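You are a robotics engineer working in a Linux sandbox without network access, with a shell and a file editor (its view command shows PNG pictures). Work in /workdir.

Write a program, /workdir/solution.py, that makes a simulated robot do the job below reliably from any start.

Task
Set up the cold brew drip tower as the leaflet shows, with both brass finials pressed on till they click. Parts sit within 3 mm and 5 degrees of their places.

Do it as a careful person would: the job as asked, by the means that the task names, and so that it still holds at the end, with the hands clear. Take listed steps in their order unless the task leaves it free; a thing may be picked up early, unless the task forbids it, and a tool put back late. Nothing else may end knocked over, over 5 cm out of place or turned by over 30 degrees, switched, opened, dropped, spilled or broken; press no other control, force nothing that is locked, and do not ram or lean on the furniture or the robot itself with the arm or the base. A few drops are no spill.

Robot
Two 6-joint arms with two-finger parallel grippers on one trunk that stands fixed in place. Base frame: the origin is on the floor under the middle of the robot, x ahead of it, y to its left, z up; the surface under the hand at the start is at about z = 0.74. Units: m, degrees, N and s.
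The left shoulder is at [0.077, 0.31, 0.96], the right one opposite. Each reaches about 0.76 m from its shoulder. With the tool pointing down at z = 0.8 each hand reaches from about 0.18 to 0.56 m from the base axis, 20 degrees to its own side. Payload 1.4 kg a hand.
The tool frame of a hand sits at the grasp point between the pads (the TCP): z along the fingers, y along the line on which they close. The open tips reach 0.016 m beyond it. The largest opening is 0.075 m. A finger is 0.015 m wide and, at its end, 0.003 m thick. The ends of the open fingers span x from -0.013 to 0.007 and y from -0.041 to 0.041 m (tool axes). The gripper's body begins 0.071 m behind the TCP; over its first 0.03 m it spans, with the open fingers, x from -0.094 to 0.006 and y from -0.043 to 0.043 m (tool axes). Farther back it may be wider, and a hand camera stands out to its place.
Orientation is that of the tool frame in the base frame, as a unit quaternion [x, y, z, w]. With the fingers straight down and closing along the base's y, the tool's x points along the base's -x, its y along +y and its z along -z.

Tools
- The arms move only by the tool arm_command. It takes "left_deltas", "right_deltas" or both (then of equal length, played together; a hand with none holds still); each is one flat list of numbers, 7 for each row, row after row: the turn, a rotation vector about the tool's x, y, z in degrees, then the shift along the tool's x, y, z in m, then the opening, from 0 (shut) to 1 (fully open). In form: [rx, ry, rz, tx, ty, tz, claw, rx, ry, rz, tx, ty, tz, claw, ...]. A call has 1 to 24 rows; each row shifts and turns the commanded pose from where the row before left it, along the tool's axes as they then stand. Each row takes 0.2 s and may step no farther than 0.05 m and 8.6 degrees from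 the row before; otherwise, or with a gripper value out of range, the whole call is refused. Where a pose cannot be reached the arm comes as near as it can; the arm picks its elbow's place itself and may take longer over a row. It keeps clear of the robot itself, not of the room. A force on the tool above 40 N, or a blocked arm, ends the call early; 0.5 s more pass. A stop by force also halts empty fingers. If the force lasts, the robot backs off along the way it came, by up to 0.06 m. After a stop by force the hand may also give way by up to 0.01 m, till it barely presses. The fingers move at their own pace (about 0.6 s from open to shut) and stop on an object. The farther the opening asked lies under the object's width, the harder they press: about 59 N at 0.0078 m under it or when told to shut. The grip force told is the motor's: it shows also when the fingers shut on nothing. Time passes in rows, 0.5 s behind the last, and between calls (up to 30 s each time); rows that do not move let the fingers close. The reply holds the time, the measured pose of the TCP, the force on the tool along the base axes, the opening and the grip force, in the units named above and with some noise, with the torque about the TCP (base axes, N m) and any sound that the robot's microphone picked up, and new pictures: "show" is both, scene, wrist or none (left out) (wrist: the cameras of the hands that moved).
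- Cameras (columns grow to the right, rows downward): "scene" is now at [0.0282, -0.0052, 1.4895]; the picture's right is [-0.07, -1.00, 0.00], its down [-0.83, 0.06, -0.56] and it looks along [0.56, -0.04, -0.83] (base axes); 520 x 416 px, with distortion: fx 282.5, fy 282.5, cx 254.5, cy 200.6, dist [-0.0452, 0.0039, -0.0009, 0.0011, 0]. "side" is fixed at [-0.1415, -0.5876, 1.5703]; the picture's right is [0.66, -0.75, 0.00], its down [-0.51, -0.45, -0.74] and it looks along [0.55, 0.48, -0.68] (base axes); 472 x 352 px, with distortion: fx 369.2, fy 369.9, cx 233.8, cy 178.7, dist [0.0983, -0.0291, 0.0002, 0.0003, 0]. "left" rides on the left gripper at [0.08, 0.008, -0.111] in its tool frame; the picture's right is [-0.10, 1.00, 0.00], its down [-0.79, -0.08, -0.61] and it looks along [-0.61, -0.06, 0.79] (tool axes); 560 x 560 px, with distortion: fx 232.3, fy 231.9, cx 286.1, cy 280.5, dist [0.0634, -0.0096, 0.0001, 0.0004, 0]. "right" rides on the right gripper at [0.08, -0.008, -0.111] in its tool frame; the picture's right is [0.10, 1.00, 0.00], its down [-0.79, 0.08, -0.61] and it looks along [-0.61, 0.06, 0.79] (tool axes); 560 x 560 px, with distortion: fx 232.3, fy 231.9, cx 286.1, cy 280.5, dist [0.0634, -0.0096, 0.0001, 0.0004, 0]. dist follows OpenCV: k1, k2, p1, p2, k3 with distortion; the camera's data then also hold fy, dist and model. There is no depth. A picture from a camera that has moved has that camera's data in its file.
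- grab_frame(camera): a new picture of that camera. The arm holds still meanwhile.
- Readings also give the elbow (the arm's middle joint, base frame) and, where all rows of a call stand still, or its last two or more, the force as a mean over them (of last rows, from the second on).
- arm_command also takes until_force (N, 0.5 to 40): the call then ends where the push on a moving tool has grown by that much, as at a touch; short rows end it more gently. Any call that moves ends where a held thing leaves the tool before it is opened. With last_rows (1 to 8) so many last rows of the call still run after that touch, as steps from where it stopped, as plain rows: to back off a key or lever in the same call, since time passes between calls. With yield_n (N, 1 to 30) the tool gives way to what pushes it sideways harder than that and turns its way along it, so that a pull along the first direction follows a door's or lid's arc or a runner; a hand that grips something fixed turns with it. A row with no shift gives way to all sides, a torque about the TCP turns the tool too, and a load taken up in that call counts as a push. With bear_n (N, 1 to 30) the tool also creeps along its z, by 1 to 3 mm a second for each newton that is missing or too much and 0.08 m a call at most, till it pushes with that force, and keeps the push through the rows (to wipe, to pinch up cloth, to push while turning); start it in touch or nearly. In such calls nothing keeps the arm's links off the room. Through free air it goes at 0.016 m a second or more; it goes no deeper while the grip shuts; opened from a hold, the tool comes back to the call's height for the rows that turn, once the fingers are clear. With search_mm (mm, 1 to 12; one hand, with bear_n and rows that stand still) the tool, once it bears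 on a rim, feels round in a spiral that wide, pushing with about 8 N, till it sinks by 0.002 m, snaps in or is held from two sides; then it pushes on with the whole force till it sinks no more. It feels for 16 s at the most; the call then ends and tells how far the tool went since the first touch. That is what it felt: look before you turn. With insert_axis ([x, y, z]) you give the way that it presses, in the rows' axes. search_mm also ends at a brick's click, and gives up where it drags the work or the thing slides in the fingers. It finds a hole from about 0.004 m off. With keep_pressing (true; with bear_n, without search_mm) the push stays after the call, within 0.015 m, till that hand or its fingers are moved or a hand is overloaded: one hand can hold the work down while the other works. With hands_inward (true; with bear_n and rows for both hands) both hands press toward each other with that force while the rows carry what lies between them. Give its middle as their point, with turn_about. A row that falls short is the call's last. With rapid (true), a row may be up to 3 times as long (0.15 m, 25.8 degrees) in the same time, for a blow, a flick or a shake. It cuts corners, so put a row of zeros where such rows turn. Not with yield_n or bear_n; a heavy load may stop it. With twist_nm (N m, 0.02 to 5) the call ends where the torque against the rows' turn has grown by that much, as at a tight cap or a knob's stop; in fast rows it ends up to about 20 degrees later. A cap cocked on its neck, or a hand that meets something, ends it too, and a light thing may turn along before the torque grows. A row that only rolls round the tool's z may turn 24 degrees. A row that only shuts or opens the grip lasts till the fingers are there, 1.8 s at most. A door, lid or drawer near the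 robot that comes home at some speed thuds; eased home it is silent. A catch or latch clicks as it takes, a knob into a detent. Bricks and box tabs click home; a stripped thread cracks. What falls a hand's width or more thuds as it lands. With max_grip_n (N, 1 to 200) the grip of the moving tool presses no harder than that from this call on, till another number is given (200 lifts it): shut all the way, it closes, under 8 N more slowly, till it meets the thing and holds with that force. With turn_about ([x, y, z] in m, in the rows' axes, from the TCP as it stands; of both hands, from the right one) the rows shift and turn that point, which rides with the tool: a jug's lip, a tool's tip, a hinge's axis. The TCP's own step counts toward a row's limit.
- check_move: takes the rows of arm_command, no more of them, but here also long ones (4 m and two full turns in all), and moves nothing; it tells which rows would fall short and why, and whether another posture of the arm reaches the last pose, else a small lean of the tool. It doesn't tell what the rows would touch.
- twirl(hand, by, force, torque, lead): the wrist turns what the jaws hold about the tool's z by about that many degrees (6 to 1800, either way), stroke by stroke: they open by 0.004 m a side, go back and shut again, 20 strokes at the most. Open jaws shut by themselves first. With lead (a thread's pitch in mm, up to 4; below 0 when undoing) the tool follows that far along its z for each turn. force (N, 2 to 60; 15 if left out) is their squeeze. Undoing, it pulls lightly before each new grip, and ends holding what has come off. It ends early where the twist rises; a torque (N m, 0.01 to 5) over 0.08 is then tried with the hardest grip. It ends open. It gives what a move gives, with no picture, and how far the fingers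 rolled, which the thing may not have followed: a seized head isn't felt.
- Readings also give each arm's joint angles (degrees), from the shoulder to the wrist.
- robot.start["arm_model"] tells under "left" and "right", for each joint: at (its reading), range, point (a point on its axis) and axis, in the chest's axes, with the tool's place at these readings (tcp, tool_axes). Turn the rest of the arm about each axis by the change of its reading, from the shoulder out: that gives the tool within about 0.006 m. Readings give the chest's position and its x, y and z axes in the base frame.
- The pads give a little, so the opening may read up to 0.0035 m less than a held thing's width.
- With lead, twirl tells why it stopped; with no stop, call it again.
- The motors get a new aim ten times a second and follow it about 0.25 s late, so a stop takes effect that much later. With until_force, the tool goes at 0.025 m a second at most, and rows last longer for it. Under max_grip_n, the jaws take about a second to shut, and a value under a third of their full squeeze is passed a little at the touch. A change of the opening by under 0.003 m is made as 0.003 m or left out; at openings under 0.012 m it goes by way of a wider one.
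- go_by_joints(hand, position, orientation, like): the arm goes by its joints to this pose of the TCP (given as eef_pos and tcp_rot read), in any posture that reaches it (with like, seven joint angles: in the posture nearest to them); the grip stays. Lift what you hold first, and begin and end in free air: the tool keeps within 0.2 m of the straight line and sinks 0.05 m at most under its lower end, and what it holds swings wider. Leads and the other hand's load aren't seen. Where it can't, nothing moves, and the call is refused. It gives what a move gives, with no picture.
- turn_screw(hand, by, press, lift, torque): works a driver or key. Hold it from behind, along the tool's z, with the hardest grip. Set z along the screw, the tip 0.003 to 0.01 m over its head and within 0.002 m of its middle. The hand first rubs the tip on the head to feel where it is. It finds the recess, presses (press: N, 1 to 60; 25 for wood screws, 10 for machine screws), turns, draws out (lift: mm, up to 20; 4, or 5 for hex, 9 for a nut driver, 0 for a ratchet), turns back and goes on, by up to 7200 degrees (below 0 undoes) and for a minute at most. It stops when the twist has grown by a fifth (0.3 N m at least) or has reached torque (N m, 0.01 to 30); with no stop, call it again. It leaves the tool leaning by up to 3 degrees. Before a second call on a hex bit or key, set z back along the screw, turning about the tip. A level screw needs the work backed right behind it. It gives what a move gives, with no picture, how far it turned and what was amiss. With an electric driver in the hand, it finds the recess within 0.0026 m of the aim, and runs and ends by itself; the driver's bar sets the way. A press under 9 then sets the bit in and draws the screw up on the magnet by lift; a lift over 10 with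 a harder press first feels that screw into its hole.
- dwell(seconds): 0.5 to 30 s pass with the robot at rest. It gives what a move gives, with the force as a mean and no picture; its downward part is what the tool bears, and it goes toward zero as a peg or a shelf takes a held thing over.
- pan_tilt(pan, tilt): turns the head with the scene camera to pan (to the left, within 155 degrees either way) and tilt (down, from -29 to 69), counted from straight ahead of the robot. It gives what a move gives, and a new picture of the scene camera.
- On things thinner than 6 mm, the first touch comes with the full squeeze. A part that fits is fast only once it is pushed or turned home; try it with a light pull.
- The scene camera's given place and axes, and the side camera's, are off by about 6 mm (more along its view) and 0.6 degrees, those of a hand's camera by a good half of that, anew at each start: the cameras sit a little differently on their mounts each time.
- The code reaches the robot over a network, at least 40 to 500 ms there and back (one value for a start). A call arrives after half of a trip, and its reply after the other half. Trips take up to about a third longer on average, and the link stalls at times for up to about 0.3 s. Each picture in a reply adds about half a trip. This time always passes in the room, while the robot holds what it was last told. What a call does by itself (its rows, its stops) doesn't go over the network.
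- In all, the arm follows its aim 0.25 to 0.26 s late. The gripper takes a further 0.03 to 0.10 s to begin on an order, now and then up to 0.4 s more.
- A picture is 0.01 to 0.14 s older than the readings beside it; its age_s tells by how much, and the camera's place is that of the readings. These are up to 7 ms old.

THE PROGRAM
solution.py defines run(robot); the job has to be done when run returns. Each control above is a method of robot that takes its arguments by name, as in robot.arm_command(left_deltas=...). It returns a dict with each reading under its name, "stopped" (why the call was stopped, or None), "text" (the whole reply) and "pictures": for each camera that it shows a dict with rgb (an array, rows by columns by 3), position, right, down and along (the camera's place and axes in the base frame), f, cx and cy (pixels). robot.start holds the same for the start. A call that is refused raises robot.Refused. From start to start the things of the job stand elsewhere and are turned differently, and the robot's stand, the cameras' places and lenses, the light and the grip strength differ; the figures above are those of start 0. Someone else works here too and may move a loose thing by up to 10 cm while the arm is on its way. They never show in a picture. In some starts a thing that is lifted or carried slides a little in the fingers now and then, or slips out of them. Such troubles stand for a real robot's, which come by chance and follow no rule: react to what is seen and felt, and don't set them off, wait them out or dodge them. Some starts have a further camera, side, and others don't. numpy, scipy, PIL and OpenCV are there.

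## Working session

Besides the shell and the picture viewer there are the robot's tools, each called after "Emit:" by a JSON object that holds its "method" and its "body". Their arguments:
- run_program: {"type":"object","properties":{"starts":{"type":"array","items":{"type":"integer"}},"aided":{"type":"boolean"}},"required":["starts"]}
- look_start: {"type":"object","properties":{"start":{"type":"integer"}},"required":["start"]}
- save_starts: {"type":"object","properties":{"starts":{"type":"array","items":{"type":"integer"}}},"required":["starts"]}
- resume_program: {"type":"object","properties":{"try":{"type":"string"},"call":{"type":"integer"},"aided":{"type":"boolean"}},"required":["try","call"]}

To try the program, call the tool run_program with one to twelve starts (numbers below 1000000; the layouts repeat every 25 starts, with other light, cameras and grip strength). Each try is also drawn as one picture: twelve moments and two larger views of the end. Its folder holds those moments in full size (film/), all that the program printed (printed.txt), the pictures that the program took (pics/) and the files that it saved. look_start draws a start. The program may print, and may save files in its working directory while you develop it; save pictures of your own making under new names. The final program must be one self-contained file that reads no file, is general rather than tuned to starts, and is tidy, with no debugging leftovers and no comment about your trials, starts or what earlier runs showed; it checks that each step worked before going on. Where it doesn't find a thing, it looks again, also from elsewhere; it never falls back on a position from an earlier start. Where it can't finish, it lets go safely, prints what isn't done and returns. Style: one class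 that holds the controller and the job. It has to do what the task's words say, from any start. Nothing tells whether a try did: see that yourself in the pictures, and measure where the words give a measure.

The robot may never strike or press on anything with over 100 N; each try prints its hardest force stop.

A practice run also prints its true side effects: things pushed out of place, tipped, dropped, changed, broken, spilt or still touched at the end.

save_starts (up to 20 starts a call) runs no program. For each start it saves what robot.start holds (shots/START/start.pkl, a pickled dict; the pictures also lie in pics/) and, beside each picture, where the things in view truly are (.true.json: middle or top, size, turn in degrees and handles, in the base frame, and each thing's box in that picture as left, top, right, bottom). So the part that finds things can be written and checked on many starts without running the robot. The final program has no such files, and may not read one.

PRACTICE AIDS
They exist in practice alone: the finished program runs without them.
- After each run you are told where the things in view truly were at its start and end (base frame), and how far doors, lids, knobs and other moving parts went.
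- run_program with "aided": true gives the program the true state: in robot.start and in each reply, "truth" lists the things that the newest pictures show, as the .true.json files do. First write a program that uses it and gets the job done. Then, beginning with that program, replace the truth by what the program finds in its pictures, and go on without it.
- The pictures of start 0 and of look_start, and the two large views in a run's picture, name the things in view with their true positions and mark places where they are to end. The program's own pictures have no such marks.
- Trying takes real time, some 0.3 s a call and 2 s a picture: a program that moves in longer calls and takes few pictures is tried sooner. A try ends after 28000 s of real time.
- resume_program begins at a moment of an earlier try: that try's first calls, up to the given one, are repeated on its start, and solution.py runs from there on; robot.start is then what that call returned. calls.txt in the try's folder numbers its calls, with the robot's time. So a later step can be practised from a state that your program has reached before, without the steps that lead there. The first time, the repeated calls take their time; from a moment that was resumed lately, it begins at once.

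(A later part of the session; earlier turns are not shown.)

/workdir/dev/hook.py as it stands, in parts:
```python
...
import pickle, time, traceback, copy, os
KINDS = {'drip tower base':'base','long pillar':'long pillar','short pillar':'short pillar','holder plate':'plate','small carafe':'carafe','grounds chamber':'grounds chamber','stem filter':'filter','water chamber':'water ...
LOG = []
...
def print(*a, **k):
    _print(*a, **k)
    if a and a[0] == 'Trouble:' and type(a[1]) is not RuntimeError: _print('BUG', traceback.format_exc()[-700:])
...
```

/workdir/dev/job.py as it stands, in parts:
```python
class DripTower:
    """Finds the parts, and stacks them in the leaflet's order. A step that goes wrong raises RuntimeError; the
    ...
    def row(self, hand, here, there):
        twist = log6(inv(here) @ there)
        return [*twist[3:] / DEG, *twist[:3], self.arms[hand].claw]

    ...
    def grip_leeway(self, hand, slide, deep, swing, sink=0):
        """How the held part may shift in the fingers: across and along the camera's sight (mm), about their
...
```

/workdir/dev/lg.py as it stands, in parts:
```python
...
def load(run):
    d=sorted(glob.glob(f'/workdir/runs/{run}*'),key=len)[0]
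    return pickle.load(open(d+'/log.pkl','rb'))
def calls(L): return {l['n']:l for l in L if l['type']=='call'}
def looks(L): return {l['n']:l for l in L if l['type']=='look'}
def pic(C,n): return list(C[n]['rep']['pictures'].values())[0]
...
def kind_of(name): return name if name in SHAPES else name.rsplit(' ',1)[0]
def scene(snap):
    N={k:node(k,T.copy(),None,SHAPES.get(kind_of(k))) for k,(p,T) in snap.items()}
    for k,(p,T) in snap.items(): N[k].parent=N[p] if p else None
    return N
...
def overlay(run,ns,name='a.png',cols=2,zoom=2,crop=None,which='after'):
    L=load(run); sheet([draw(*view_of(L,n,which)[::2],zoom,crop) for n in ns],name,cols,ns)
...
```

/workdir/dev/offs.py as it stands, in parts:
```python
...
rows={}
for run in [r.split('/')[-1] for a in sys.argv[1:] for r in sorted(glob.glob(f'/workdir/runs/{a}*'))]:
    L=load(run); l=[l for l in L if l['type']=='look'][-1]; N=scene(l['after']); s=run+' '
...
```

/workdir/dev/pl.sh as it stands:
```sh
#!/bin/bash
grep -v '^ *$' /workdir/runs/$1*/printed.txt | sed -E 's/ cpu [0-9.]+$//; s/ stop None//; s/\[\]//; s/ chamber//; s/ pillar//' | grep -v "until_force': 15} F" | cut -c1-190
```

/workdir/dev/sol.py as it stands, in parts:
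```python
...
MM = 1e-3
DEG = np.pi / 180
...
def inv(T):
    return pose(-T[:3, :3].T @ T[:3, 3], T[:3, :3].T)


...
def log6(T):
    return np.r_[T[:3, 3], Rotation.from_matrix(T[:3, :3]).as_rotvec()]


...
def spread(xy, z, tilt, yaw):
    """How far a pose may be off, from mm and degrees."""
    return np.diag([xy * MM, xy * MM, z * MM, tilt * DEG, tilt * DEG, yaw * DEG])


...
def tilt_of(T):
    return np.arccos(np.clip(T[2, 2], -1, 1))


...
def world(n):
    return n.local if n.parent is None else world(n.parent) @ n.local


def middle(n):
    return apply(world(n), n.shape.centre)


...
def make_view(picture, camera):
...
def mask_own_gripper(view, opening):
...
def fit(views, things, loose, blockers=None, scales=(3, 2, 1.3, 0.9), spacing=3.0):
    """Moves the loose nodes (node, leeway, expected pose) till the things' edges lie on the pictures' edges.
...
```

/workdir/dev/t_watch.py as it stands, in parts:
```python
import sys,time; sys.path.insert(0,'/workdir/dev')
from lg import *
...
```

View /workdir/runs/024_start86/film.png

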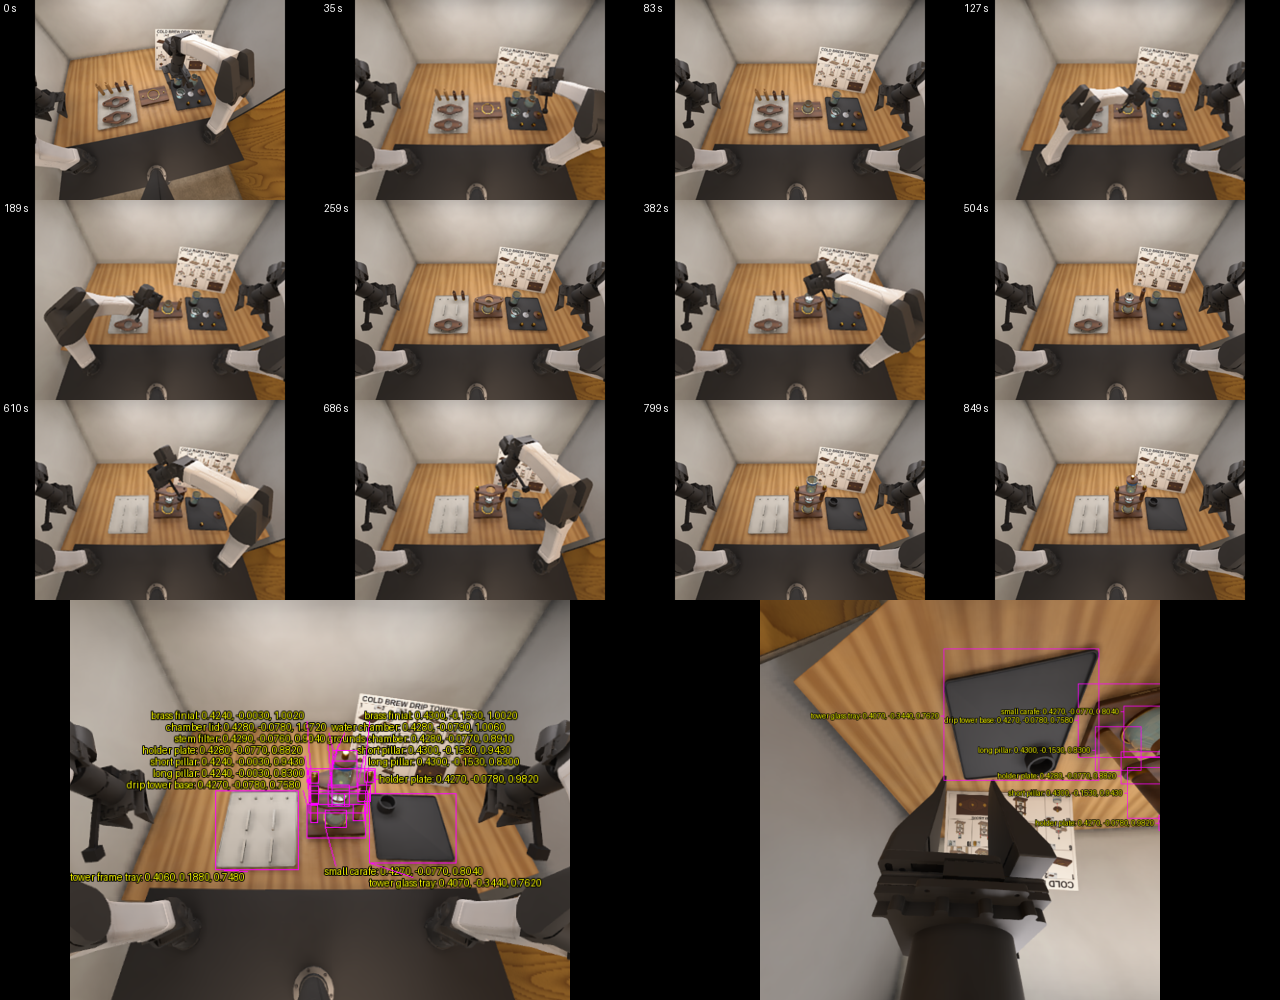

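```bash
cd /workdir; ls runs/024_start86/film; dev/pl.sh 024_start86 | sed -n '/PLAN.*finial 11/,/PLAN.*lid/p' | cut -c1-170 | head -60; head -30 /tmp/rand_pillar.txt
```

```text
00_0s.png
01_35s.png
02_83s.png
03_127s.png
04_189s.png
05_259s.png
06_382s.png
07_504s.png
08_610s.png
09_686s.png
10_799s.png
11_849s.png
PLAN #345 t650.5 finial 11 right pitch 25 at 0 0 13 az 23->22 to seat cost 11.2
 #347 look r scene 0.71 dhand -0.5 1.7 0.4 finial 11 m 0.74/26
 #349 look r scene 0.73 dhand 0.1 1.7 0.0 finial 11 m 0.71/34
 #351 look r scene 0.73 dhand 0.3 0.2 -0.4 finial 11 m 0.74/42
  #353 t668.0 right {'max_grip_n': 200} F [0.1, -0.9, 0.6] open 21.0 grip 56.5 
 #355 look r scene 0.73 dhand -0.6 -0.2 -0.1 finial 11 m 0.75/21 slid -0.0 0.0 0.4 -0.0 -0.5 0.0
  #357 t677.6 right {} F [3.2, 1.3, 0.9] open 21.0 grip 55.9 
 #358 look r scene 0.69 dhand -0.3 -1.1 -0.0 finial 11 m 0.87/21 slid -0.1 0.0 -0.0 0.0 -0.1 -0.0 at -1.9 -74.8 295.7 tilt 0.1 -0.1 | true mid -2 -75 foot 295 tilt 1
 #360 look r scene 0.68 dhand 0.2 -0.9 0.1 finial 11 m 0.71/20 slid 0.1 0.0 0.0 0.0 -0.0 -0.0 at 0.8 -76.4 265.4 tilt -0.1 0.1 | true mid 1 -76 foot 265 tilt 1
 #361 look r scene 0.69 dhand -0.1 -0.0 0.0 finial 11 m 0.78/23 slid -0.0 0.1 -0.0 0.0 0.1 -0.0 at 1.2 -76.3 267.0 tilt -12.3 -4.4 | true mid 1 -76 foot 265 tilt 1
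 #363 look r scene 0.70 dhand 0.5 -0.2 -0.4 finial 11 m 0.67/23 slid -0.1 -0.1 -0.1 -0.0 0.5 0.0 at 0.3 -76.3 263.7 tilt -3.4 -1.4 | true mid 2 -76 foot 259 tilt 10
 #365 look r scene 0.70 dhand -0.0 0.2 0.2 finial 11 m 0.71/23 slid 0.0 -0.1 0.0 -0.0 -0.1 0.0 at -0.6 -75.0 264.6 tilt -1.1 -0.3 | true mid 2 -74 foot 260 tilt 12
 #367 look r scene 0.71 dhand -0.4 0.7 0.1 finial 11 m 0.60/23 slid 0.1 0.1 0.1 0.0 -0.1 -0.0 at -0.4 -73.9 254.7 tilt -1.0 -0.3 | true mid 2 -73 foot 250 tilt 13
 #369 look r scene 0.70 dhand -0.5 0.3 0.4 finial 11 m 0.55/23 slid 0.0 -0.1 0.0 0.1 0.1 -0.0 at -0.2 -74.0 252.4 tilt -0.8 -0.1 | true mid 2 -73 foot 248 tilt 13
 #371 look r scene 0.70 dhand 0.1 -0.1 0.6 finial 11 m 0.54/23 slid -0.0 -0.0 -0.0 -0.0 -0.0 0.0 at -0.1 -74.5 252.3 tilt -0.9 0.0 | true mid 2 -73 foot 248 tilt 13
  #372 t699.2 right {} F [0.0, 0.1, 19.8] open 21.0 grip 56.7 
 #373 look r scene 0.69 dhand 0.6 0.8 4.2 finial 11 m 0.55/23 slid -0.0 -0.1 -0.0 -0.0 0.1 0.0 at 0.5 -74.0 251.2 tilt -2.0 -0.3 | true mid 4 -73 foot 247 tilt 12
  #374 t702.1 right {} F [-0.9, -0.4, 20.3] open 21.0 grip 55.7 
 #375 look r scene 0.69 dhand 1.8 1.0 3.0 finial 11 m 0.51/23 slid -0.1 0.0 -0.1 -0.0 -0.0 0.0 at 2.3 -73.7 250.1 tilt -2.8 -0.3 | true mid 7 -73 foot 246 tilt 11
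  #376 t705.6 right {} F [-1.1, -1.3, 21.0] open 21.0 grip 55.8 
 #377 look r scene 0.67 dhand 3.4 0.7 2.2 finial 11 m 0.48/23 slid 0.0 0.2 0.0 -0.1 -0.1 -0.0 at 4.6 -73.8 249.3 tilt -4.1 -0.5 | true mid 11 -74 foot 246 tilt 10
  #378 t709.2 right {} F [-0.6, -0.6, 21.7] open 21.0 grip 55.7 ['heard: snap']
  #379 t711.4 right {} F [-2.0, -0.7, 14.4] open 21.0 grip 56.2 
  #380 t713.5 right {} F [-2.6, -1.2, 4.3] open 21.0 grip 55.7 
  #381 t714.8 right {'max_grip_n': 6} F [-0.8, -1.3, 6.3] open 21.5 grip 9.6 
  #382 t716.6 right {} F [-2.7, -0.4, 3.0] open 25.5 grip 0.1 
  #383 t718.4 right {} F [-3.8, -1.4, 1.4] open 43.7 grip 0.1 
 #385 look r scene 0.70 dhand -0.2 0.3 -0.8 finial 11 m 0.78/30 at -0.2 -74.7 247.0 tilt -0.0 0.0 | true mid -0 -75 foot 247 tilt 0
REVIEW #385 lost 
PLAN #387 t724.1 water 9 right pitch 50 at 0 0 100 az 3->32 to seat cost 0.0
 #389 look r scene 0.71 dhand -0.0 -0.5 0.5 water 9 m 0.60/158
 #391 look r scene 0.71 dhand -0.2 -0.5 0.1 water 9 m 0.70/154
 #393 look r scene 0.75 dhand 0.8 0.9 -0.1 water 9 m 0.72/172
  #395 t740.8 right {'max_grip_n': 200} F [-0.7, -1.0, 0.7] open 57.8 grip 55.5 
 #397 look r scene 0.79 dhand -0.7 -0.1 -0.9 water 9 m 0.76/180 slid -0.1 0.4 -0.6 0.2 -0.1 -0.3
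 #400 look r scene 0.72 dhand 0.2 -1.5 -0.4 water 9 m 0.68/180 slid -0.1 0.5 0.0 0.2 -0.1 -0.2 at -5.6 -2.9 277.8 tilt -0.1 0.1 | true mid -5 -4 foot 277 tilt 0
 #402 look r scene 0.73 dhand -0.7 -0.7 0.4 water 9 m 0.64/180 slid -0.0 -0.2 -0.1 0.1 -0.2 -0.1 at 1.4 -1.0 229.9 tilt -0.4 0.2 | true mid 2 -2 foot 229 tilt 0
 #404 look r scene 0.75 dhand -0.0 -0.1 -0.4 water 9 m 0.64/180 slid 0.0 -0.1 -0.0 0.0 0.0 -0.0 at -0.8 -0.8 229.5 tilt -0.0 -0.1 | true mid -0 -1 foot 229 tilt 0
 #406 look r scene 0.70 dhand 0.8 0.7 0.0 water 9 m 0.67/147 slid -0.9 0.4 -0.1 -0.5 -1.5 0.6 at 3.0 2.3 219.6 tilt -1.0 -1.5 | true mid 1 -1 foot 218 tilt 0
 #408 look r scene 0.74 dhand -0.6 -0.5 0.2 water 9 m 0.65/180 slid 0.9 -0.4 0.1 0.5 1.5 -0.6 at 0.4 -1.9 232.0 tilt 0.2 0.4 | true mid 1 -2 foot 231 tilt 0
 #410 look r scene 0.73 dhand 0.2 -0.3 -0.3 water 9 m 0.66/180 slid 0.0 -0.1 -0.0 -0.0 0.0 -0.0 at -1.5 -1.4 228.1 tilt 0.3 0.6 | true mid -1 -1 foot 227 tilt 0
 #412 look r scene 0.74 dhand -0.1 -0.0 -0.1 water 9 m 0.64/180 slid 0.0 0.0 -0.0 0.0 -0.0 -0.0 at -2.0 0.2 228.8 tilt 0.2 0.2 | true mid -1 0 foot 228 tilt 0
 #414 look r scene 0.73 dhand 0.1 -0.1 0.3 water 9 m 0.64/180 slid -0.0 -0.0 0.0 -0.0 0.0 0.0 at -0.4 -0.9 230.0 tilt 0.1 -0.3 | true mid 1 -1 foot 229 tilt 0
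 #416 look r scene 0.70 dhand 0.2 0.1 -0.4 water 9 m 0.67/147 slid -0.9 0.4 -0.1 -0.5 -1.5 0.6 at 0.8 2.7 220.2 tilt -0.9 -1.6 | true mid -1 -1 foot 219 tilt 0
 #418 look r scene 0.69 dhand -0.2 -0.2 0.5 water 9 m 0.68/142 slid -0.0 -0.0 -0.0 -0.0 -0.0 0.0 at 1.5 2.6 214.9 tilt -0.6 -1.1 | true mid 1 -0 foot 213 tilt 0
 #420 look r scene 0.69 dhand -0.3 0.2 0.0 water 9 m 0.70/136 slid 0.1 0.1 -0.0 0.0 0.0 -0.0 at 1.6 1.1 211.3 tilt -0.4 -0.4 | true mid 1 -1 foot 210 tilt 1
 #422 look r scene 0.68 dhand -0.3 -0.1 0.2 water 9 m 0.69/136 slid -0.0 0.0 0.0 -0.0 0.0 0.0 at 2.3 1.7 210.6 tilt -0.6 -0.4 | true mid 2 -0 foot 209 tilt 1
  #423 t788.8 right {'max_grip_n': 6} F [-2.5, -1.6, -2.5] open 58.5 grip 9.1 
  #424 t790.8 right {} F [2.0, 0.8, 1.1] open 62.0 grip 0.0 
  #425 t792.3 right {} F [-1.4, -0.5, -1.1] open 75.0 grip 0.1 
 #427 look r scene 0.69 dhand 0.1 0.2 -0.2 water 9 m 0.62/158 at 0.1 -0.9 209.1 tilt 0.3 0.1 | true mid 2 -1 foot 209 tilt 0
REVIEW #427 lost 
PLAN #429 t799.0 lid 10 right pitch 40 at 0 0 26 az -23->32 to seat cost 0.3
0 L21 short pillar 2 [669. 202. 752.] tilt 90 to 12: L130:62>rest19 L75:15>seat 15s
1 L11 short pillar 2 [531. 149. 765.] tilt 98 to -11: L120:43>rest19 L75:16>seat 22s
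2 L20 long pillar 1 [566. 197. 778.] tilt 102 to 72: L70:40>seat 3s
3 L20 long pillar 0 [588. 235. 762.] tilt 90 to -79: short pillar 3 L45:1>rest2 L90:52>seat 61s
4 L18 short pillar 2 [597. 124. 764.] tilt 98 to 29: L130:50>rest18 L65:12>seat 39s
5 L16 short pillar 3 [520.  31. 771.] tilt 98 to 105: L-60:42>seat 7s
6 L11 short pillar 3 [466. 153. 778.] tilt 90 to 132: R90:44>seat 7s
7 L23 short pillar 3 [585.  87. 752.] tilt 90 to -75: NONE 86s
8 L17 long pillar 1 [533. 264. 768.] tilt 98 to 75: L85:31>seat 7s
9 L10 short pillar 3 [586.  99. 752.] tilt 90 to -88: L130:66>rest20 L90:17>seat 42s
10 L19 short pillar 2 [635. 224. 765.] tilt 98 to 56: L90:51>seat 5s
11 L3 long pillar 1 [569. 222. 765.] tilt 82 to -149: R-40:49>seat 13s
12 L15 long pillar 0 [643. 209. 763.] tilt 94 to 96: L75:39>seat 13s
13 L22 short pillar 3 [572. 130. 768.] tilt 98 to 101: L70:31>seat 6s
14 L3 short pillar 3 [566.  46. 754.] tilt 90 to -29: L130:43>rest19 L90:16>seat 31s
15 L23 short pillar 2 [586. 215. 764.] tilt 98 to 7: L130:41>rest17 L65:11>seat 38s
16 L13 short pillar 3 [571. 211. 774.] tilt 86 to 119: L50:29>seat 5s
17 L18 short pillar 3 [560.  47. 755.] tilt 74 to 133: R65:40>seat 7s
18 L22 long pillar 1 [603. 265. 764.] tilt 94 to 136: L-50:46>seat 6s
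19 L14 long pillar 1 [624. 244. 772.] tilt 98 to 110: L60:28>seat 4s
20 L22 long pillar 1 [684. 386. 755.] tilt 90 to -129: L-60:62>seat 3s
21 L7 short pillar 3 [638. 182. 759.] tilt 94 to 18: L130:54>rest20 R65:17>seat 24s
22 L19 long pillar 0 [680. 327. 752.] tilt 90 to 57: NONE 29s
23 L0 short pillar 2 [578. 264. 760.] tilt 94 to 4: L120:42>rest20 L85:18>seat 33s
24 L9 long pillar 0 [545. 193. 778.] tilt 90 to -159: R-50:43>seat 5s
25 L12 long pillar 1 [695. 213. 752.] tilt 90 to 35: NONE 25s
26 L21 long pillar 0 [680. 325. 752.] tilt 90 to 47: NONE 24s
27 L0 short pillar 3 [476. 308. 778.] tilt 90 to -66: L90:35>seat 8s
28 L16 short pillar 2 [506.  87. 767.] tilt 98 to 28: L90:31>seat 3s
29 L23 long pillar 1 [412. 237. 778.] tilt 90 to 8: L110:38>rest16 L65:12>seat 27s
```

```bash
cd /workdir; cat dev/t_watch.py; cat > dev/t_slide.py <<'E'
import sys; sys.path.insert(0,'/workdir/dev')
from lg import *
out=[]
for run in [r.split('/')[-1] for a in sys.argv[1:] for r in sorted(glob.glob(f'/workdir/runs/{a}*'))]:
    try: L=load(run)
    except FileNotFoundError: continue
    K=looks(L); prev=None
    for n,l in K.items():
        p=l['part']; h=l['hand']
        if p in l['after'] and l['after'][p][0]==h:
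            if prev and prev[0]==p and prev[2]==n-1 and not np.allclose(prev[1],l['before'][p][1],atol=1e-6):
                e=log6(inv(prev[1])@l['after'][p][1]); tr=[t for t in l['truth'] or [] if p.split()[0].replace('long','long pillar') in t['name']]
                N=scene(l['after']); c=middle(N[p]); P=scene(K[n-1]['after']); c0=middle(P[p])
                b=[t for t in l['truth'] or [] if t['name']=='drip tower base']; s=''
                if tr:
                    t=min(tr,key=lambda t:np.linalg.norm(t['centre']-c))
                    s=f"z err before {(c0[2]-t['centre'][2])/MM:.0f} after {(c[2]-t['centre'][2])/MM:.0f} tilt before {tilt_of(world(P[p]))/DEG:.0f} after {tilt_of(world(N[p]))/DEG:.0f} true {t['tilt']}"
                print(run,n,p,'match %.2f/%d -> %.2f/%d'%(prev[3],prev[4],l['match'][p],l['count'][p]),'moved %.1f mm %.1f deg'%(np.linalg.norm(e[:3])/MM,np.linalg.norm(e[3:])/DEG),s)
            prev=p,l['after'][p][1],n,l['match'].get(p,0),l['count'].get(p,0)
        else: prev=None
E
python3 dev/t_slide.py 018 019 020 021 022 024 2>&1 | cut -c1-170
```

```text
import sys,time; sys.path.insert(0,'/workdir/dev')
from lg import *
for run in sys.argv[1:]:
    L=load(run); C=calls(L); out=[]; t0=time.time(); k=0; top=0
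    for n,l in looks(L).items():
        p=l['part']
        if not (p in l['after'] and l['after'][p][0] in HANDS): continue
        N=scene(l['after']); hand=l['hand']; v=make_view(pic(C,n),N[hand+' camera']); mask_own_gripper(v,l['opening']); things=[t for t in N.values() if t.shape is not None]
        part=N[p]; part.kind=kind_of(p); J=DripTower.__new__(DripTower); J.arms={hand:SimpleNamespace(held=part,camera=N[hand+' camera'],tool=N[hand])}
        keep=part.local; k+=1
        r=locate([v],[part],part,J.grip_leeway(hand,1,0.3,2,10),things); d=np.linalg.norm(apply(part.local,part.shape.centre)-apply(keep,part.shape.centre))/MM; gain=r.mean-l['match'][p]
        if d>2 and gain>0.04: out.append(f'#{n} {p[:7]} +{gain:.2f} {d:.0f}mm')
    print(run,k,'looks %.1fs each'%((time.time()-t0)/k),out[:14],flush=True)
018_start26 89 long pillar 1 match 0.66/88 -> 0.78/120 moved 11.0 mm 1.0 deg z err before 10 after -1 tilt before 1 after 1 true 1
020_start34 26 carafe 6 match 0.36/147 -> 0.65/147 moved 11.0 mm 4.7 deg z err before 6 after -5 tilt before 1 after 5 true 1
020_start34 53 long pillar 0 match 0.66/96 -> 0.76/96 moved 2.0 mm 3.5 deg z err before -0 after 1 tilt before 1 after 3 true 1
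020_start35 406 water chamber 9 match 0.36/194 -> 0.58/194 moved 8.8 mm 0.6 deg z err before 6 after -2 tilt before 1 after 1 true 4
020_start43 258 short pillar 3 match 0.48/117 -> 0.87/148 moved 21.3 mm 0.2 deg z err before 22 after 1 tilt before 1 after 1 true 1
021_start45 59 long pillar 0 match 0.23/94 -> 0.56/124 moved 44.9 mm 39.0 deg z err before 54 after 51 tilt before 1 after 38 true 37
021_start48 95 long pillar 0 match 0.58/175 -> 0.92/173 moved 17.4 mm 0.2 deg z err before 17 after -1 tilt before 1 after 1 true 1
021_start48 211 grounds chamber 7 match 0.34/139 -> 0.73/180 moved 24.8 mm 0.4 deg z err before 24 after -1 tilt before 0 after 1 true 0
022_start50 153 long pillar 1 match 0.78/209 -> 0.86/207 moved 2.1 mm 1.3 deg z err before -1 after -1 tilt before 1 after 2 true 1
022_start51 455 short pillar 2 match 0.68/134 -> 0.80/138 moved 3.9 mm 1.6 deg z err before 1 after -0 tilt before 1 after 3 true 3
024_start78 174 grounds chamber 7 match 0.30/150 -> 0.82/185 moved 20.1 mm 0.6 deg z err before 19 after -1 tilt before 0 after 1 true 0
024_start85 181 filter 8 match 0.27/120 -> 0.89/137 moved 25.8 mm 0.4 deg z err before 26 after 1 tilt before 0 after 0 true 0
024_start85 443 water chamber 9 match 0.28/180 -> 0.69/200 moved 13.1 mm 0.9 deg z err before 13 after 0 tilt before 0 after 1 true 1
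024_start86 361 finial 11 match 0.71/20 -> 0.78/23 moved 1.6 mm 13.1 deg z err before -0 after 1 tilt before 0 after 13 true 1
```

```bash
cd /workdir; cat > dev/t_lower.py <<'E'
import sys; sys.path.insert(0,'/workdir/dev')
from lg import *
KINDS = {'long pillar':'long pillar','short pillar':'short pillar','holder plate':'plate','small carafe':'carafe','grounds chamber':'grounds chamber','stem filter':'filter','water chamber':'water chamber','chamber lid':'lid','brass finial':'finial'}
res={}
for run in [r.split('/')[-1] for a in sys.argv[1:] for r in sorted(glob.glob(f'/workdir/runs/{a}*'))]:
    L=load(run); C=calls(L); home=None
    for n,l in looks(L).items():
        p=l['part']; hand=l['hand']
        if not (p in l['after'] and l['after'][p][0]==hand): continue
        low='until_force' in C[n-1]['kw']
        if not low: home=l['after'][p][1]; continue
        kind=kind_of(p); row=[]
        for slide,swing in ((1,1),(0.5,0.3),(0.25,0.15)):
            N=scene(l['after']); v=make_view(pic(C,n),N[hand+' camera']); mask_own_gripper(v,l['opening']); things=[t for t in N.values() if t.shape is not None]
            part=N[p]; part.kind=kind; part.local=home.copy(); J=DripTower.__new__(DripTower); J.arms={hand:SimpleNamespace(held=part,camera=N[hand+' camera'],tool=N[hand])}
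            loose=[(t,spread(0.3,0.1,0.1,0.2),t.local) for t in things if t is not part]+[(part,J.grip_leeway(hand,slide,0.15,swing),home),(N[hand],spread(2,2,0.4,0.4),N[hand].local)]
            r=fit([v],things,loose)
            base=world(N['base']); c=middle(part); tr=[t for t in l['truth'] if KINDS.get(t['name'])==kind]; tb=[t for t in l['truth'] if t['name']=='drip tower base']
            if not tr or not tb: break
            t=min(tr,key=lambda t:np.linalg.norm(t['centre']-c))
            e=((c-base[:3,3])-(np.array(t['centre'])-tb[0]['centre']))[:2]/MM
            row.append([np.hypot(*e),abs(tilt_of(world(part))/DEG-t['tilt']),r.match[p]])
        if len(row)==3: res.setdefault(kind,[]).append(row)
for k,v in res.items():
    v=np.array(v); print(k,len(v),' | '.join('xy rms %.2f max %.1f tilt rms %.2f m %.3f'%(np.sqrt((v[:,i,0]**2).mean()),v[:,i,0].max(),np.sqrt((v[:,i,1]**2).mean()),v[:,i,2].mean()) for i in range(3)))
E
time python3 dev/t_lower.py 024_start7 024_start8
```

```text
carafe 23 xy rms 1.02 max 3.0 tilt rms 0.60 m 0.694 | xy rms 0.87 max 1.8 tilt rms 0.38 m 0.691 | xy rms 0.84 max 1.8 tilt rms 0.32 m 0.685
long pillar 71 xy rms 1.01 max 1.9 tilt rms 0.48 m 0.785 | xy rms 1.02 max 1.9 tilt rms 0.40 m 0.784 | xy rms 1.02 max 1.9 tilt rms 0.40 m 0.783
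plate 109 xy rms 0.83 max 1.6 tilt rms 0.23 m 0.855 | xy rms 0.83 max 1.6 tilt rms 0.23 m 0.854 | xy rms 0.91 max 2.5 tilt rms 0.33 m 0.848
grounds chamber 60 xy rms 1.89 max 5.9 tilt rms 0.59 m 0.808 | xy rms 1.88 max 5.9 tilt rms 0.65 m 0.808 | xy rms 1.87 max 5.9 tilt rms 0.66 m 0.807
filter 131 xy rms 0.97 max 2.2 tilt rms 0.48 m 0.823 | xy rms 0.95 max 2.1 tilt rms 0.45 m 0.823 | xy rms 0.95 max 2.1 tilt rms 0.46 m 0.823
short pillar 69 xy rms 0.94 max 2.5 tilt rms 0.58 m 0.860 | xy rms 0.95 max 2.5 tilt rms 0.63 m 0.857 | xy rms 0.96 max 2.5 tilt rms 0.67 m 0.854
finial 55 xy rms 1.72 max 3.7 tilt rms 2.97 m 0.782 | xy rms 1.72 max 3.7 tilt rms 2.91 m 0.782 | xy rms 1.71 max 3.7 tilt rms 2.91 m 0.780
water chamber 43 xy rms 1.18 max 2.2 tilt rms 0.74 m 0.731 | xy rms 1.04 max 2.2 tilt rms 0.63 m 0.726 | xy rms 1.01 max 2.2 tilt rms 0.60 m 0.726
lid 27 xy rms 0.78 max 1.5 tilt rms 0.52 m 0.760 | xy rms 0.76 max 1.4 tilt rms 0.46 m 0.754 | xy rms 0.76 max 1.4 tilt rms 0.47 m 0.752
real	3m39.186s
user	6m38.889s
sys	0m0.580s
```

```bash
cd /workdir; for s in 78 87 76; do dev/pl.sh 024_start$s | sed -n '/PLAN.*grounds/,/REVIEW/p' | cut -c1-170 | grep "true mid" | cut -d' ' -f2,14-; echo; done
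```

```text
#177 0.83/185 slid 0.1 0.0 -0.0 0.0 0.2 -0.0 at -2.2 -1.7 183.8 tilt 0.2 0.4 | true mid -3 -2 foot 184 tilt 0
#179 0.83/185 slid -0.0 0.0 0.0 -0.1 -0.1 0.1 at 0.6 -0.4 149.2 tilt -0.0 -0.3 | true mid -0 -1 foot 149 tilt 1
#181 0.83/185 slid 0.0 -0.0 -0.0 0.0 0.0 -0.0 at 0.8 0.4 152.1 tilt -0.2 -0.1 | true mid 0 0 foot 152 tilt 1
#183 0.83/185 slid 0.0 0.0 0.0 0.0 -0.0 -0.0 at 0.1 0.4 149.7 tilt -0.2 -0.1 | true mid -1 0 foot 150 tilt 1
#185 0.83/185 slid 0.0 0.0 0.0 -0.1 -0.0 0.1 at -0.8 -1.5 150.2 tilt 0.1 -0.0 | true mid -1 -2 foot 150 tilt 0
#187 0.83/158 slid -0.0 -0.0 0.0 -0.1 -0.0 0.1 at -0.2 -0.2 140.5 tilt 0.2 -0.1 | true mid -1 -1 foot 141 tilt 0
#189 0.86/146 slid 0.1 -0.0 -0.0 0.0 0.1 -0.0 at -0.7 -0.6 134.4 tilt 0.3 0.0 | true mid -1 -1 foot 135 tilt 0
#191 0.87/141 slid -0.0 0.0 0.0 -0.1 -0.0 0.1 at 0.3 -0.8 128.9 tilt -0.1 0.0 | true mid -0 -1 foot 129 tilt 1
#193 0.87/136 slid 0.0 -0.0 -0.0 0.1 0.1 -0.0 at 0.6 -0.7 123.3 tilt -0.1 0.1 | true mid -0 -1 foot 123 tilt 1
#195 0.89/132 slid 0.0 -0.0 0.0 0.0 -0.0 -0.0 at -0.2 -0.5 120.5 tilt -0.1 0.1 | true mid -1 -1 foot 121 tilt 1
#200 0.81/128 at -1.1 -0.5 121.0 tilt 0.1 -0.0 | true mid -2 -1 foot 121 tilt 0

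#150 0.69/149 slid -0.0 0.2 -0.0 0.0 -0.1 -0.0 at -1.8 -0.5 183.2 tilt 0.1 0.7 | true mid -1 -0 foot 183 tilt 1
#152 0.71/149 slid 0.1 0.3 -0.0 -0.0 0.1 0.0 at 0.5 -0.9 150.2 tilt 0.2 -0.1 | true mid 1 -1 foot 150 tilt 0
#154 0.72/148 slid -0.3 0.1 0.1 -0.1 -0.3 0.1 at 0.8 0.1 142.4 tilt -0.1 -0.5 | true mid 1 -1 foot 142 tilt 0
#156 0.78/112 slid 0.1 -0.1 -0.1 0.1 0.2 -0.0 at 0.4 -0.2 136.1 tilt 0.1 -0.2 | true mid 1 -1 foot 136 tilt 0
#158 0.79/106 slid -0.0 -0.2 0.0 0.1 -0.0 -0.1 at 0.6 0.0 131.1 tilt -0.1 -0.1 | true mid 1 0 foot 131 tilt 0
#160 0.83/101 slid 0.0 0.1 -0.0 -0.1 -0.0 0.1 at -0.3 -0.3 125.7 tilt 0.0 -0.2 | true mid 0 -1 foot 125 tilt 0
#162 0.83/97 slid 0.0 -0.1 0.0 -0.0 0.1 0.0 at 0.2 0.1 122.3 tilt 0.0 -0.2 | true mid 1 0 foot 122 tilt 0
#167 0.67/124 at 0.7 0.3 120.9 tilt 0.2 0.1 | true mid 1 0 foot 121 tilt 0

#144 0.77/147 slid -0.1 0.0 -0.0 0.0 -0.1 -0.0 at -0.5 0.7 183.4 tilt 0.0 0.4 | true mid -1 1 foot 183 tilt 0
#146 0.72/148 slid 0.1 0.1 -0.0 0.1 0.1 -0.1 at -0.3 0.0 151.2 tilt -0.1 0.1 | true mid 0 0 foot 151 tilt 0
#148 0.79/117 slid -0.1 0.2 0.1 -0.1 -0.1 0.1 at -0.3 0.3 141.3 tilt -0.2 -0.1 | true mid -1 0 foot 141 tilt 0
#150 0.79/108 slid -0.0 -0.0 0.0 0.0 0.0 -0.0 at -0.6 0.5 134.3 tilt -0.2 -0.3 | true mid -1 0 foot 134 tilt 1
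#152 0.82/103 slid 0.0 0.1 -0.0 -0.1 0.0 0.1 at -0.3 0.8 129.6 tilt 0.1 -0.3 | true mid 0 1 foot 129 tilt 0
#154 0.84/97 slid 0.0 -0.1 -0.0 0.0 0.0 -0.0 at -0.4 0.2 124.3 tilt 0.1 -0.1 | true mid 0 0 foot 124 tilt 0
#156 0.82/108 slid 0.1 -0.0 -0.0 -0.0 0.1 0.0 at -0.6 0.1 121.9 tilt 0.2 -0.1 | true mid 0 0 foot 122 tilt 0
#161 0.73/123 at 0.2 0.1 120.9 tilt 0.2 0.1 | true mid 0 0 foot 121 tilt 0
```

```bash
cd /workdir; for s in 75 77 79 80 81 83 84 85; do dev/pl.sh 024_start$s | sed -n '/PLAN.*grounds/,/PLAN.*filter/p' | cut -c1-170 | grep "true mid" | sed -E 's/.* at ([-0-9.]+) ([-0-9.]+) ([-0-9.]+) .*true mid ([-0-9]+) ([-0-9]+) foot ([0-9]+).*/\1,\2,\3|\4,\5,\6/' | tr '\n' ' '; echo; done
```

```text
-2.7,0.3,182.7|-2,1,182 0.6,-1.1,148.6|1,-1,148 1.3,0.4,150.5|2,-0,150 0.6,0.9,150.3|1,1,150 0.5,0.4,149.9|1,-0,150 -0.2,0.3,140.7|0,0,141 -1.4,-0.2,135.2|-1,0,135 -0.8,0.3,129.9|0,0,130 0.4,-0.2,123.4|1,-0,123 0.0,-0.6,121.3|0,0,121 0.1,-0.1,121.0|1,-0,121 
-2.1,-1.2,184.7|-4,-3,182 -0.5,-0.1,150.3|-3,-2,147 2.5,1.2,141.5|-1,-1,139 1.3,-0.0,134.0|-3,-1,132 1.3,0.8,128.7|-3,-1,127 1.5,0.8,123.8|-4,-2,122 1.7,0.5,123.3|-4,-2,122 1.8,1.3,122.9|-3,-2,121 0.0,-0.6,120.9|-1,-1,121 
-2.0,-1.5,181.8|-2,-0,182 0.7,-0.7,150.7|1,0,150 0.3,-0.1,148.7|-0,1,148 0.2,-0.6,152.2|1,0,152 -0.7,-0.6,139.4|0,0,139 -0.2,-0.2,136.0|-0,1,136 0.1,-0.6,128.7|0,0,129 0.2,-0.3,125.4|0,0,125 0.3,0.8,122.1|-0,1,122 -0.5,0.5,121.0|-0,1,121 
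-0.4,-2.1,184.0|0,-3,184 0.3,1.2,150.2|0,0,150 -0.0,0.9,141.1|0,0,140 0.2,1.2,135.7|-0,1,135 -0.7,1.2,130.3|-1,-0,130 0.1,0.2,125.0|0,0,124 0.1,-0.1,122.2|0,0,122 0.5,0.9,121.1|0,0,121 
-2.0,-1.4,182.3|-1,-1,182 0.6,-0.5,150.1|1,0,149 0.9,0.7,143.9|1,1,143 0.6,-0.2,140.1|1,0,140 0.4,0.2,133.7|1,1,133 -0.5,-0.6,127.0|0,0,127 -0.3,-0.5,121.6|0,0,121 -0.1,0.0,121.0|0,0,121 
-2.3,-3.0,182.3|-2,-1,182 0.4,0.4,150.4|1,1,150 0.4,0.8,141.9|1,1,141 0.2,1.3,137.7|1,2,137 0.3,1.1,133.5|-0,1,133 1.0,0.4,129.2|-0,1,129 0.5,-0.1,122.7|-0,1,122 0.3,0.3,121.0|-1,-0,121 
-2.9,-0.6,183.7|-1,-0,182 0.5,0.5,149.9|2,0,149 0.1,0.7,149.6|1,1,149 -0.5,-0.3,150.8|0,0,150 -1.1,-0.6,140.7|0,0,140 -1.0,-0.3,134.3|1,0,134 -0.9,-0.1,128.0|1,0,128 -1.1,-0.3,122.0|1,0,122 0.1,0.7,121.0|0,0,121 
0.1,-1.6,185.8|-0,-1,185 -1.4,-0.9,148.8|-1,-1,149 0.6,0.5,151.1|1,1,151 -0.2,0.3,149.9|0,0,150 0.6,-0.2,151.2|1,-0,151 0.5,-0.2,140.9|0,0,141 0.3,-0.0,135.4|0,0,135 -0.1,0.3,129.8|0,0,129 -0.9,0.0,124.2|-1,0,124 0.1,0.7,121.2|0,0,121 -0.6,0.1,120.9|-1,0,121 
```

```bash
cd /workdir; dev/pl.sh 024_start77 | sed -n '/FOUND.*grounds/,/PLAN.*filter/p' | cut -c1-170; python3 - <<'E'
import sys; sys.path.insert(0,'/workdir/dev')
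from lg import *
L=load('024_start77'); ns=[n for n in looks(L) if 144<n<185]; print(ns)
overlay('024_start77',[ns[2],ns[3],ns[5],ns[9]],'a.png',2,2,(130,150,430,480))
E
```

```text
FOUND #143 grounds 7 at 449 -173 774 tilt 0 top toward 39 worth 0.67 seated False | true ([0.45, -0.166, 0.774], 0, -91.0) rel -1 1 0
PLAN #143 t232.5 grounds 7 right pitch 55 at 0 0 50 az 19->31 to seat cost 2.6
 #146 look r scene 0.85 dhand -0.3 0.1 0.0 grounds 7 m 0.77/192
 #148 look r scene 0.84 dhand 0.6 -0.2 -0.3 grounds 7 m 0.76/159
 #150 look r scene 0.81 dhand -0.8 -0.2 0.1 grounds 7 m 0.69/168
  #152 t263.0 right {'max_grip_n': 200} F [0.4, 1.1, 0.0] open 57.8 grip 54.8 
 #154 look r scene 0.83 dhand -0.3 0.7 -0.7 grounds 7 m 0.73/159 slid -0.5 -0.5 -1.8 -0.0 -1.8 0.1
 #157 look r scene 0.85 dhand -1.2 0.1 -0.1 grounds 7 m 0.70/158 slid -0.1 0.4 -0.1 -0.0 -0.2 0.1 at -2.1 -1.2 184.7 tilt -0.2 0.4 | true mid -4 -3 foot 182 tilt 2
 #159 look r scene 0.85 dhand 0.3 -0.1 -0.1 grounds 7 m 0.70/158 slid -0.0 0.2 -0.0 -0.0 -0.0 0.1 at -0.5 -0.1 150.3 tilt -0.1 -0.1 | true mid -3 -2 foot 147 tilt 2
 #161 look r scene 0.85 dhand 1.4 0.8 0.1 grounds 7 m 0.72/138 slid -0.2 -0.3 -0.1 -0.0 -0.3 0.0 at 2.5 1.2 141.5 tilt -0.2 -0.3 | true mid -1 -1 foot 139 tilt 2
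 #163 look r scene 0.82 dhand 2.1 -0.3 -0.7 grounds 7 m 0.77/118 slid 0.6 0.4 0.2 0.1 1.2 -0.1 at 1.3 -0.0 134.0 tilt 1.4 0.4 | true mid -3 -1 foot 132 tilt 2
 #165 look r scene 0.84 dhand 0.6 0.9 0.5 grounds 7 m 0.78/110 slid -0.0 -0.0 -0.0 -0.0 -0.0 0.0 at 1.3 0.8 128.7 tilt 0.9 0.5 | true mid -3 -1 foot 127 tilt 2
 #167 look r scene 0.84 dhand 0.7 0.1 -0.4 grounds 7 m 0.73/124 slid -0.4 -0.2 -0.1 -0.1 -0.8 0.1 at 1.5 0.8 123.8 tilt 0.1 -0.4 | true mid -4 -2 foot 122 tilt 1
 #169 look r scene 0.86 dhand -0.6 -0.7 -0.0 grounds 7 m 0.75/127 slid 0.1 -0.1 0.0 0.0 0.1 -0.1 at 1.7 0.5 123.3 tilt -0.4 -0.3 | true mid -4 -2 foot 122 tilt 1
 #171 look r scene 0.86 dhand -0.6 -0.2 0.0 grounds 7 m 0.77/129 slid 0.0 0.3 -0.0 -0.0 0.0 0.0 at 1.8 1.3 122.9 tilt -1.0 -0.7 | true mid -3 -2 foot 121 tilt 0
  #172 t286.4 right {'max_grip_n': 6} F [-0.8, -0.2, -0.2] open 58.5 grip 9.4 
  #173 t287.4 right {} F [-2.7, -2.4, -0.4] open 62.5 grip 0.1 
  #174 t288.6 right {} F [-0.4, 0.0, -0.5] open 75.0 grip 0.2 
 #176 look r scene 0.85 dhand -2.0 0.6 0.1 grounds 7 m 0.81/142 at 0.0 -0.6 120.9 tilt 0.0 -0.1 | true mid -1 -1 foot 121 tilt 0
REVIEW #176 lost 
PLAN #178 t293.8 filter 8 right pitch 45 at 0 0 71 az 3->31 to seat cost 2.4
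[146, 148, 150, 154, 157, 159, 161, 163, 165, 167, 169, 171, 176, 180, 182, 184]
```

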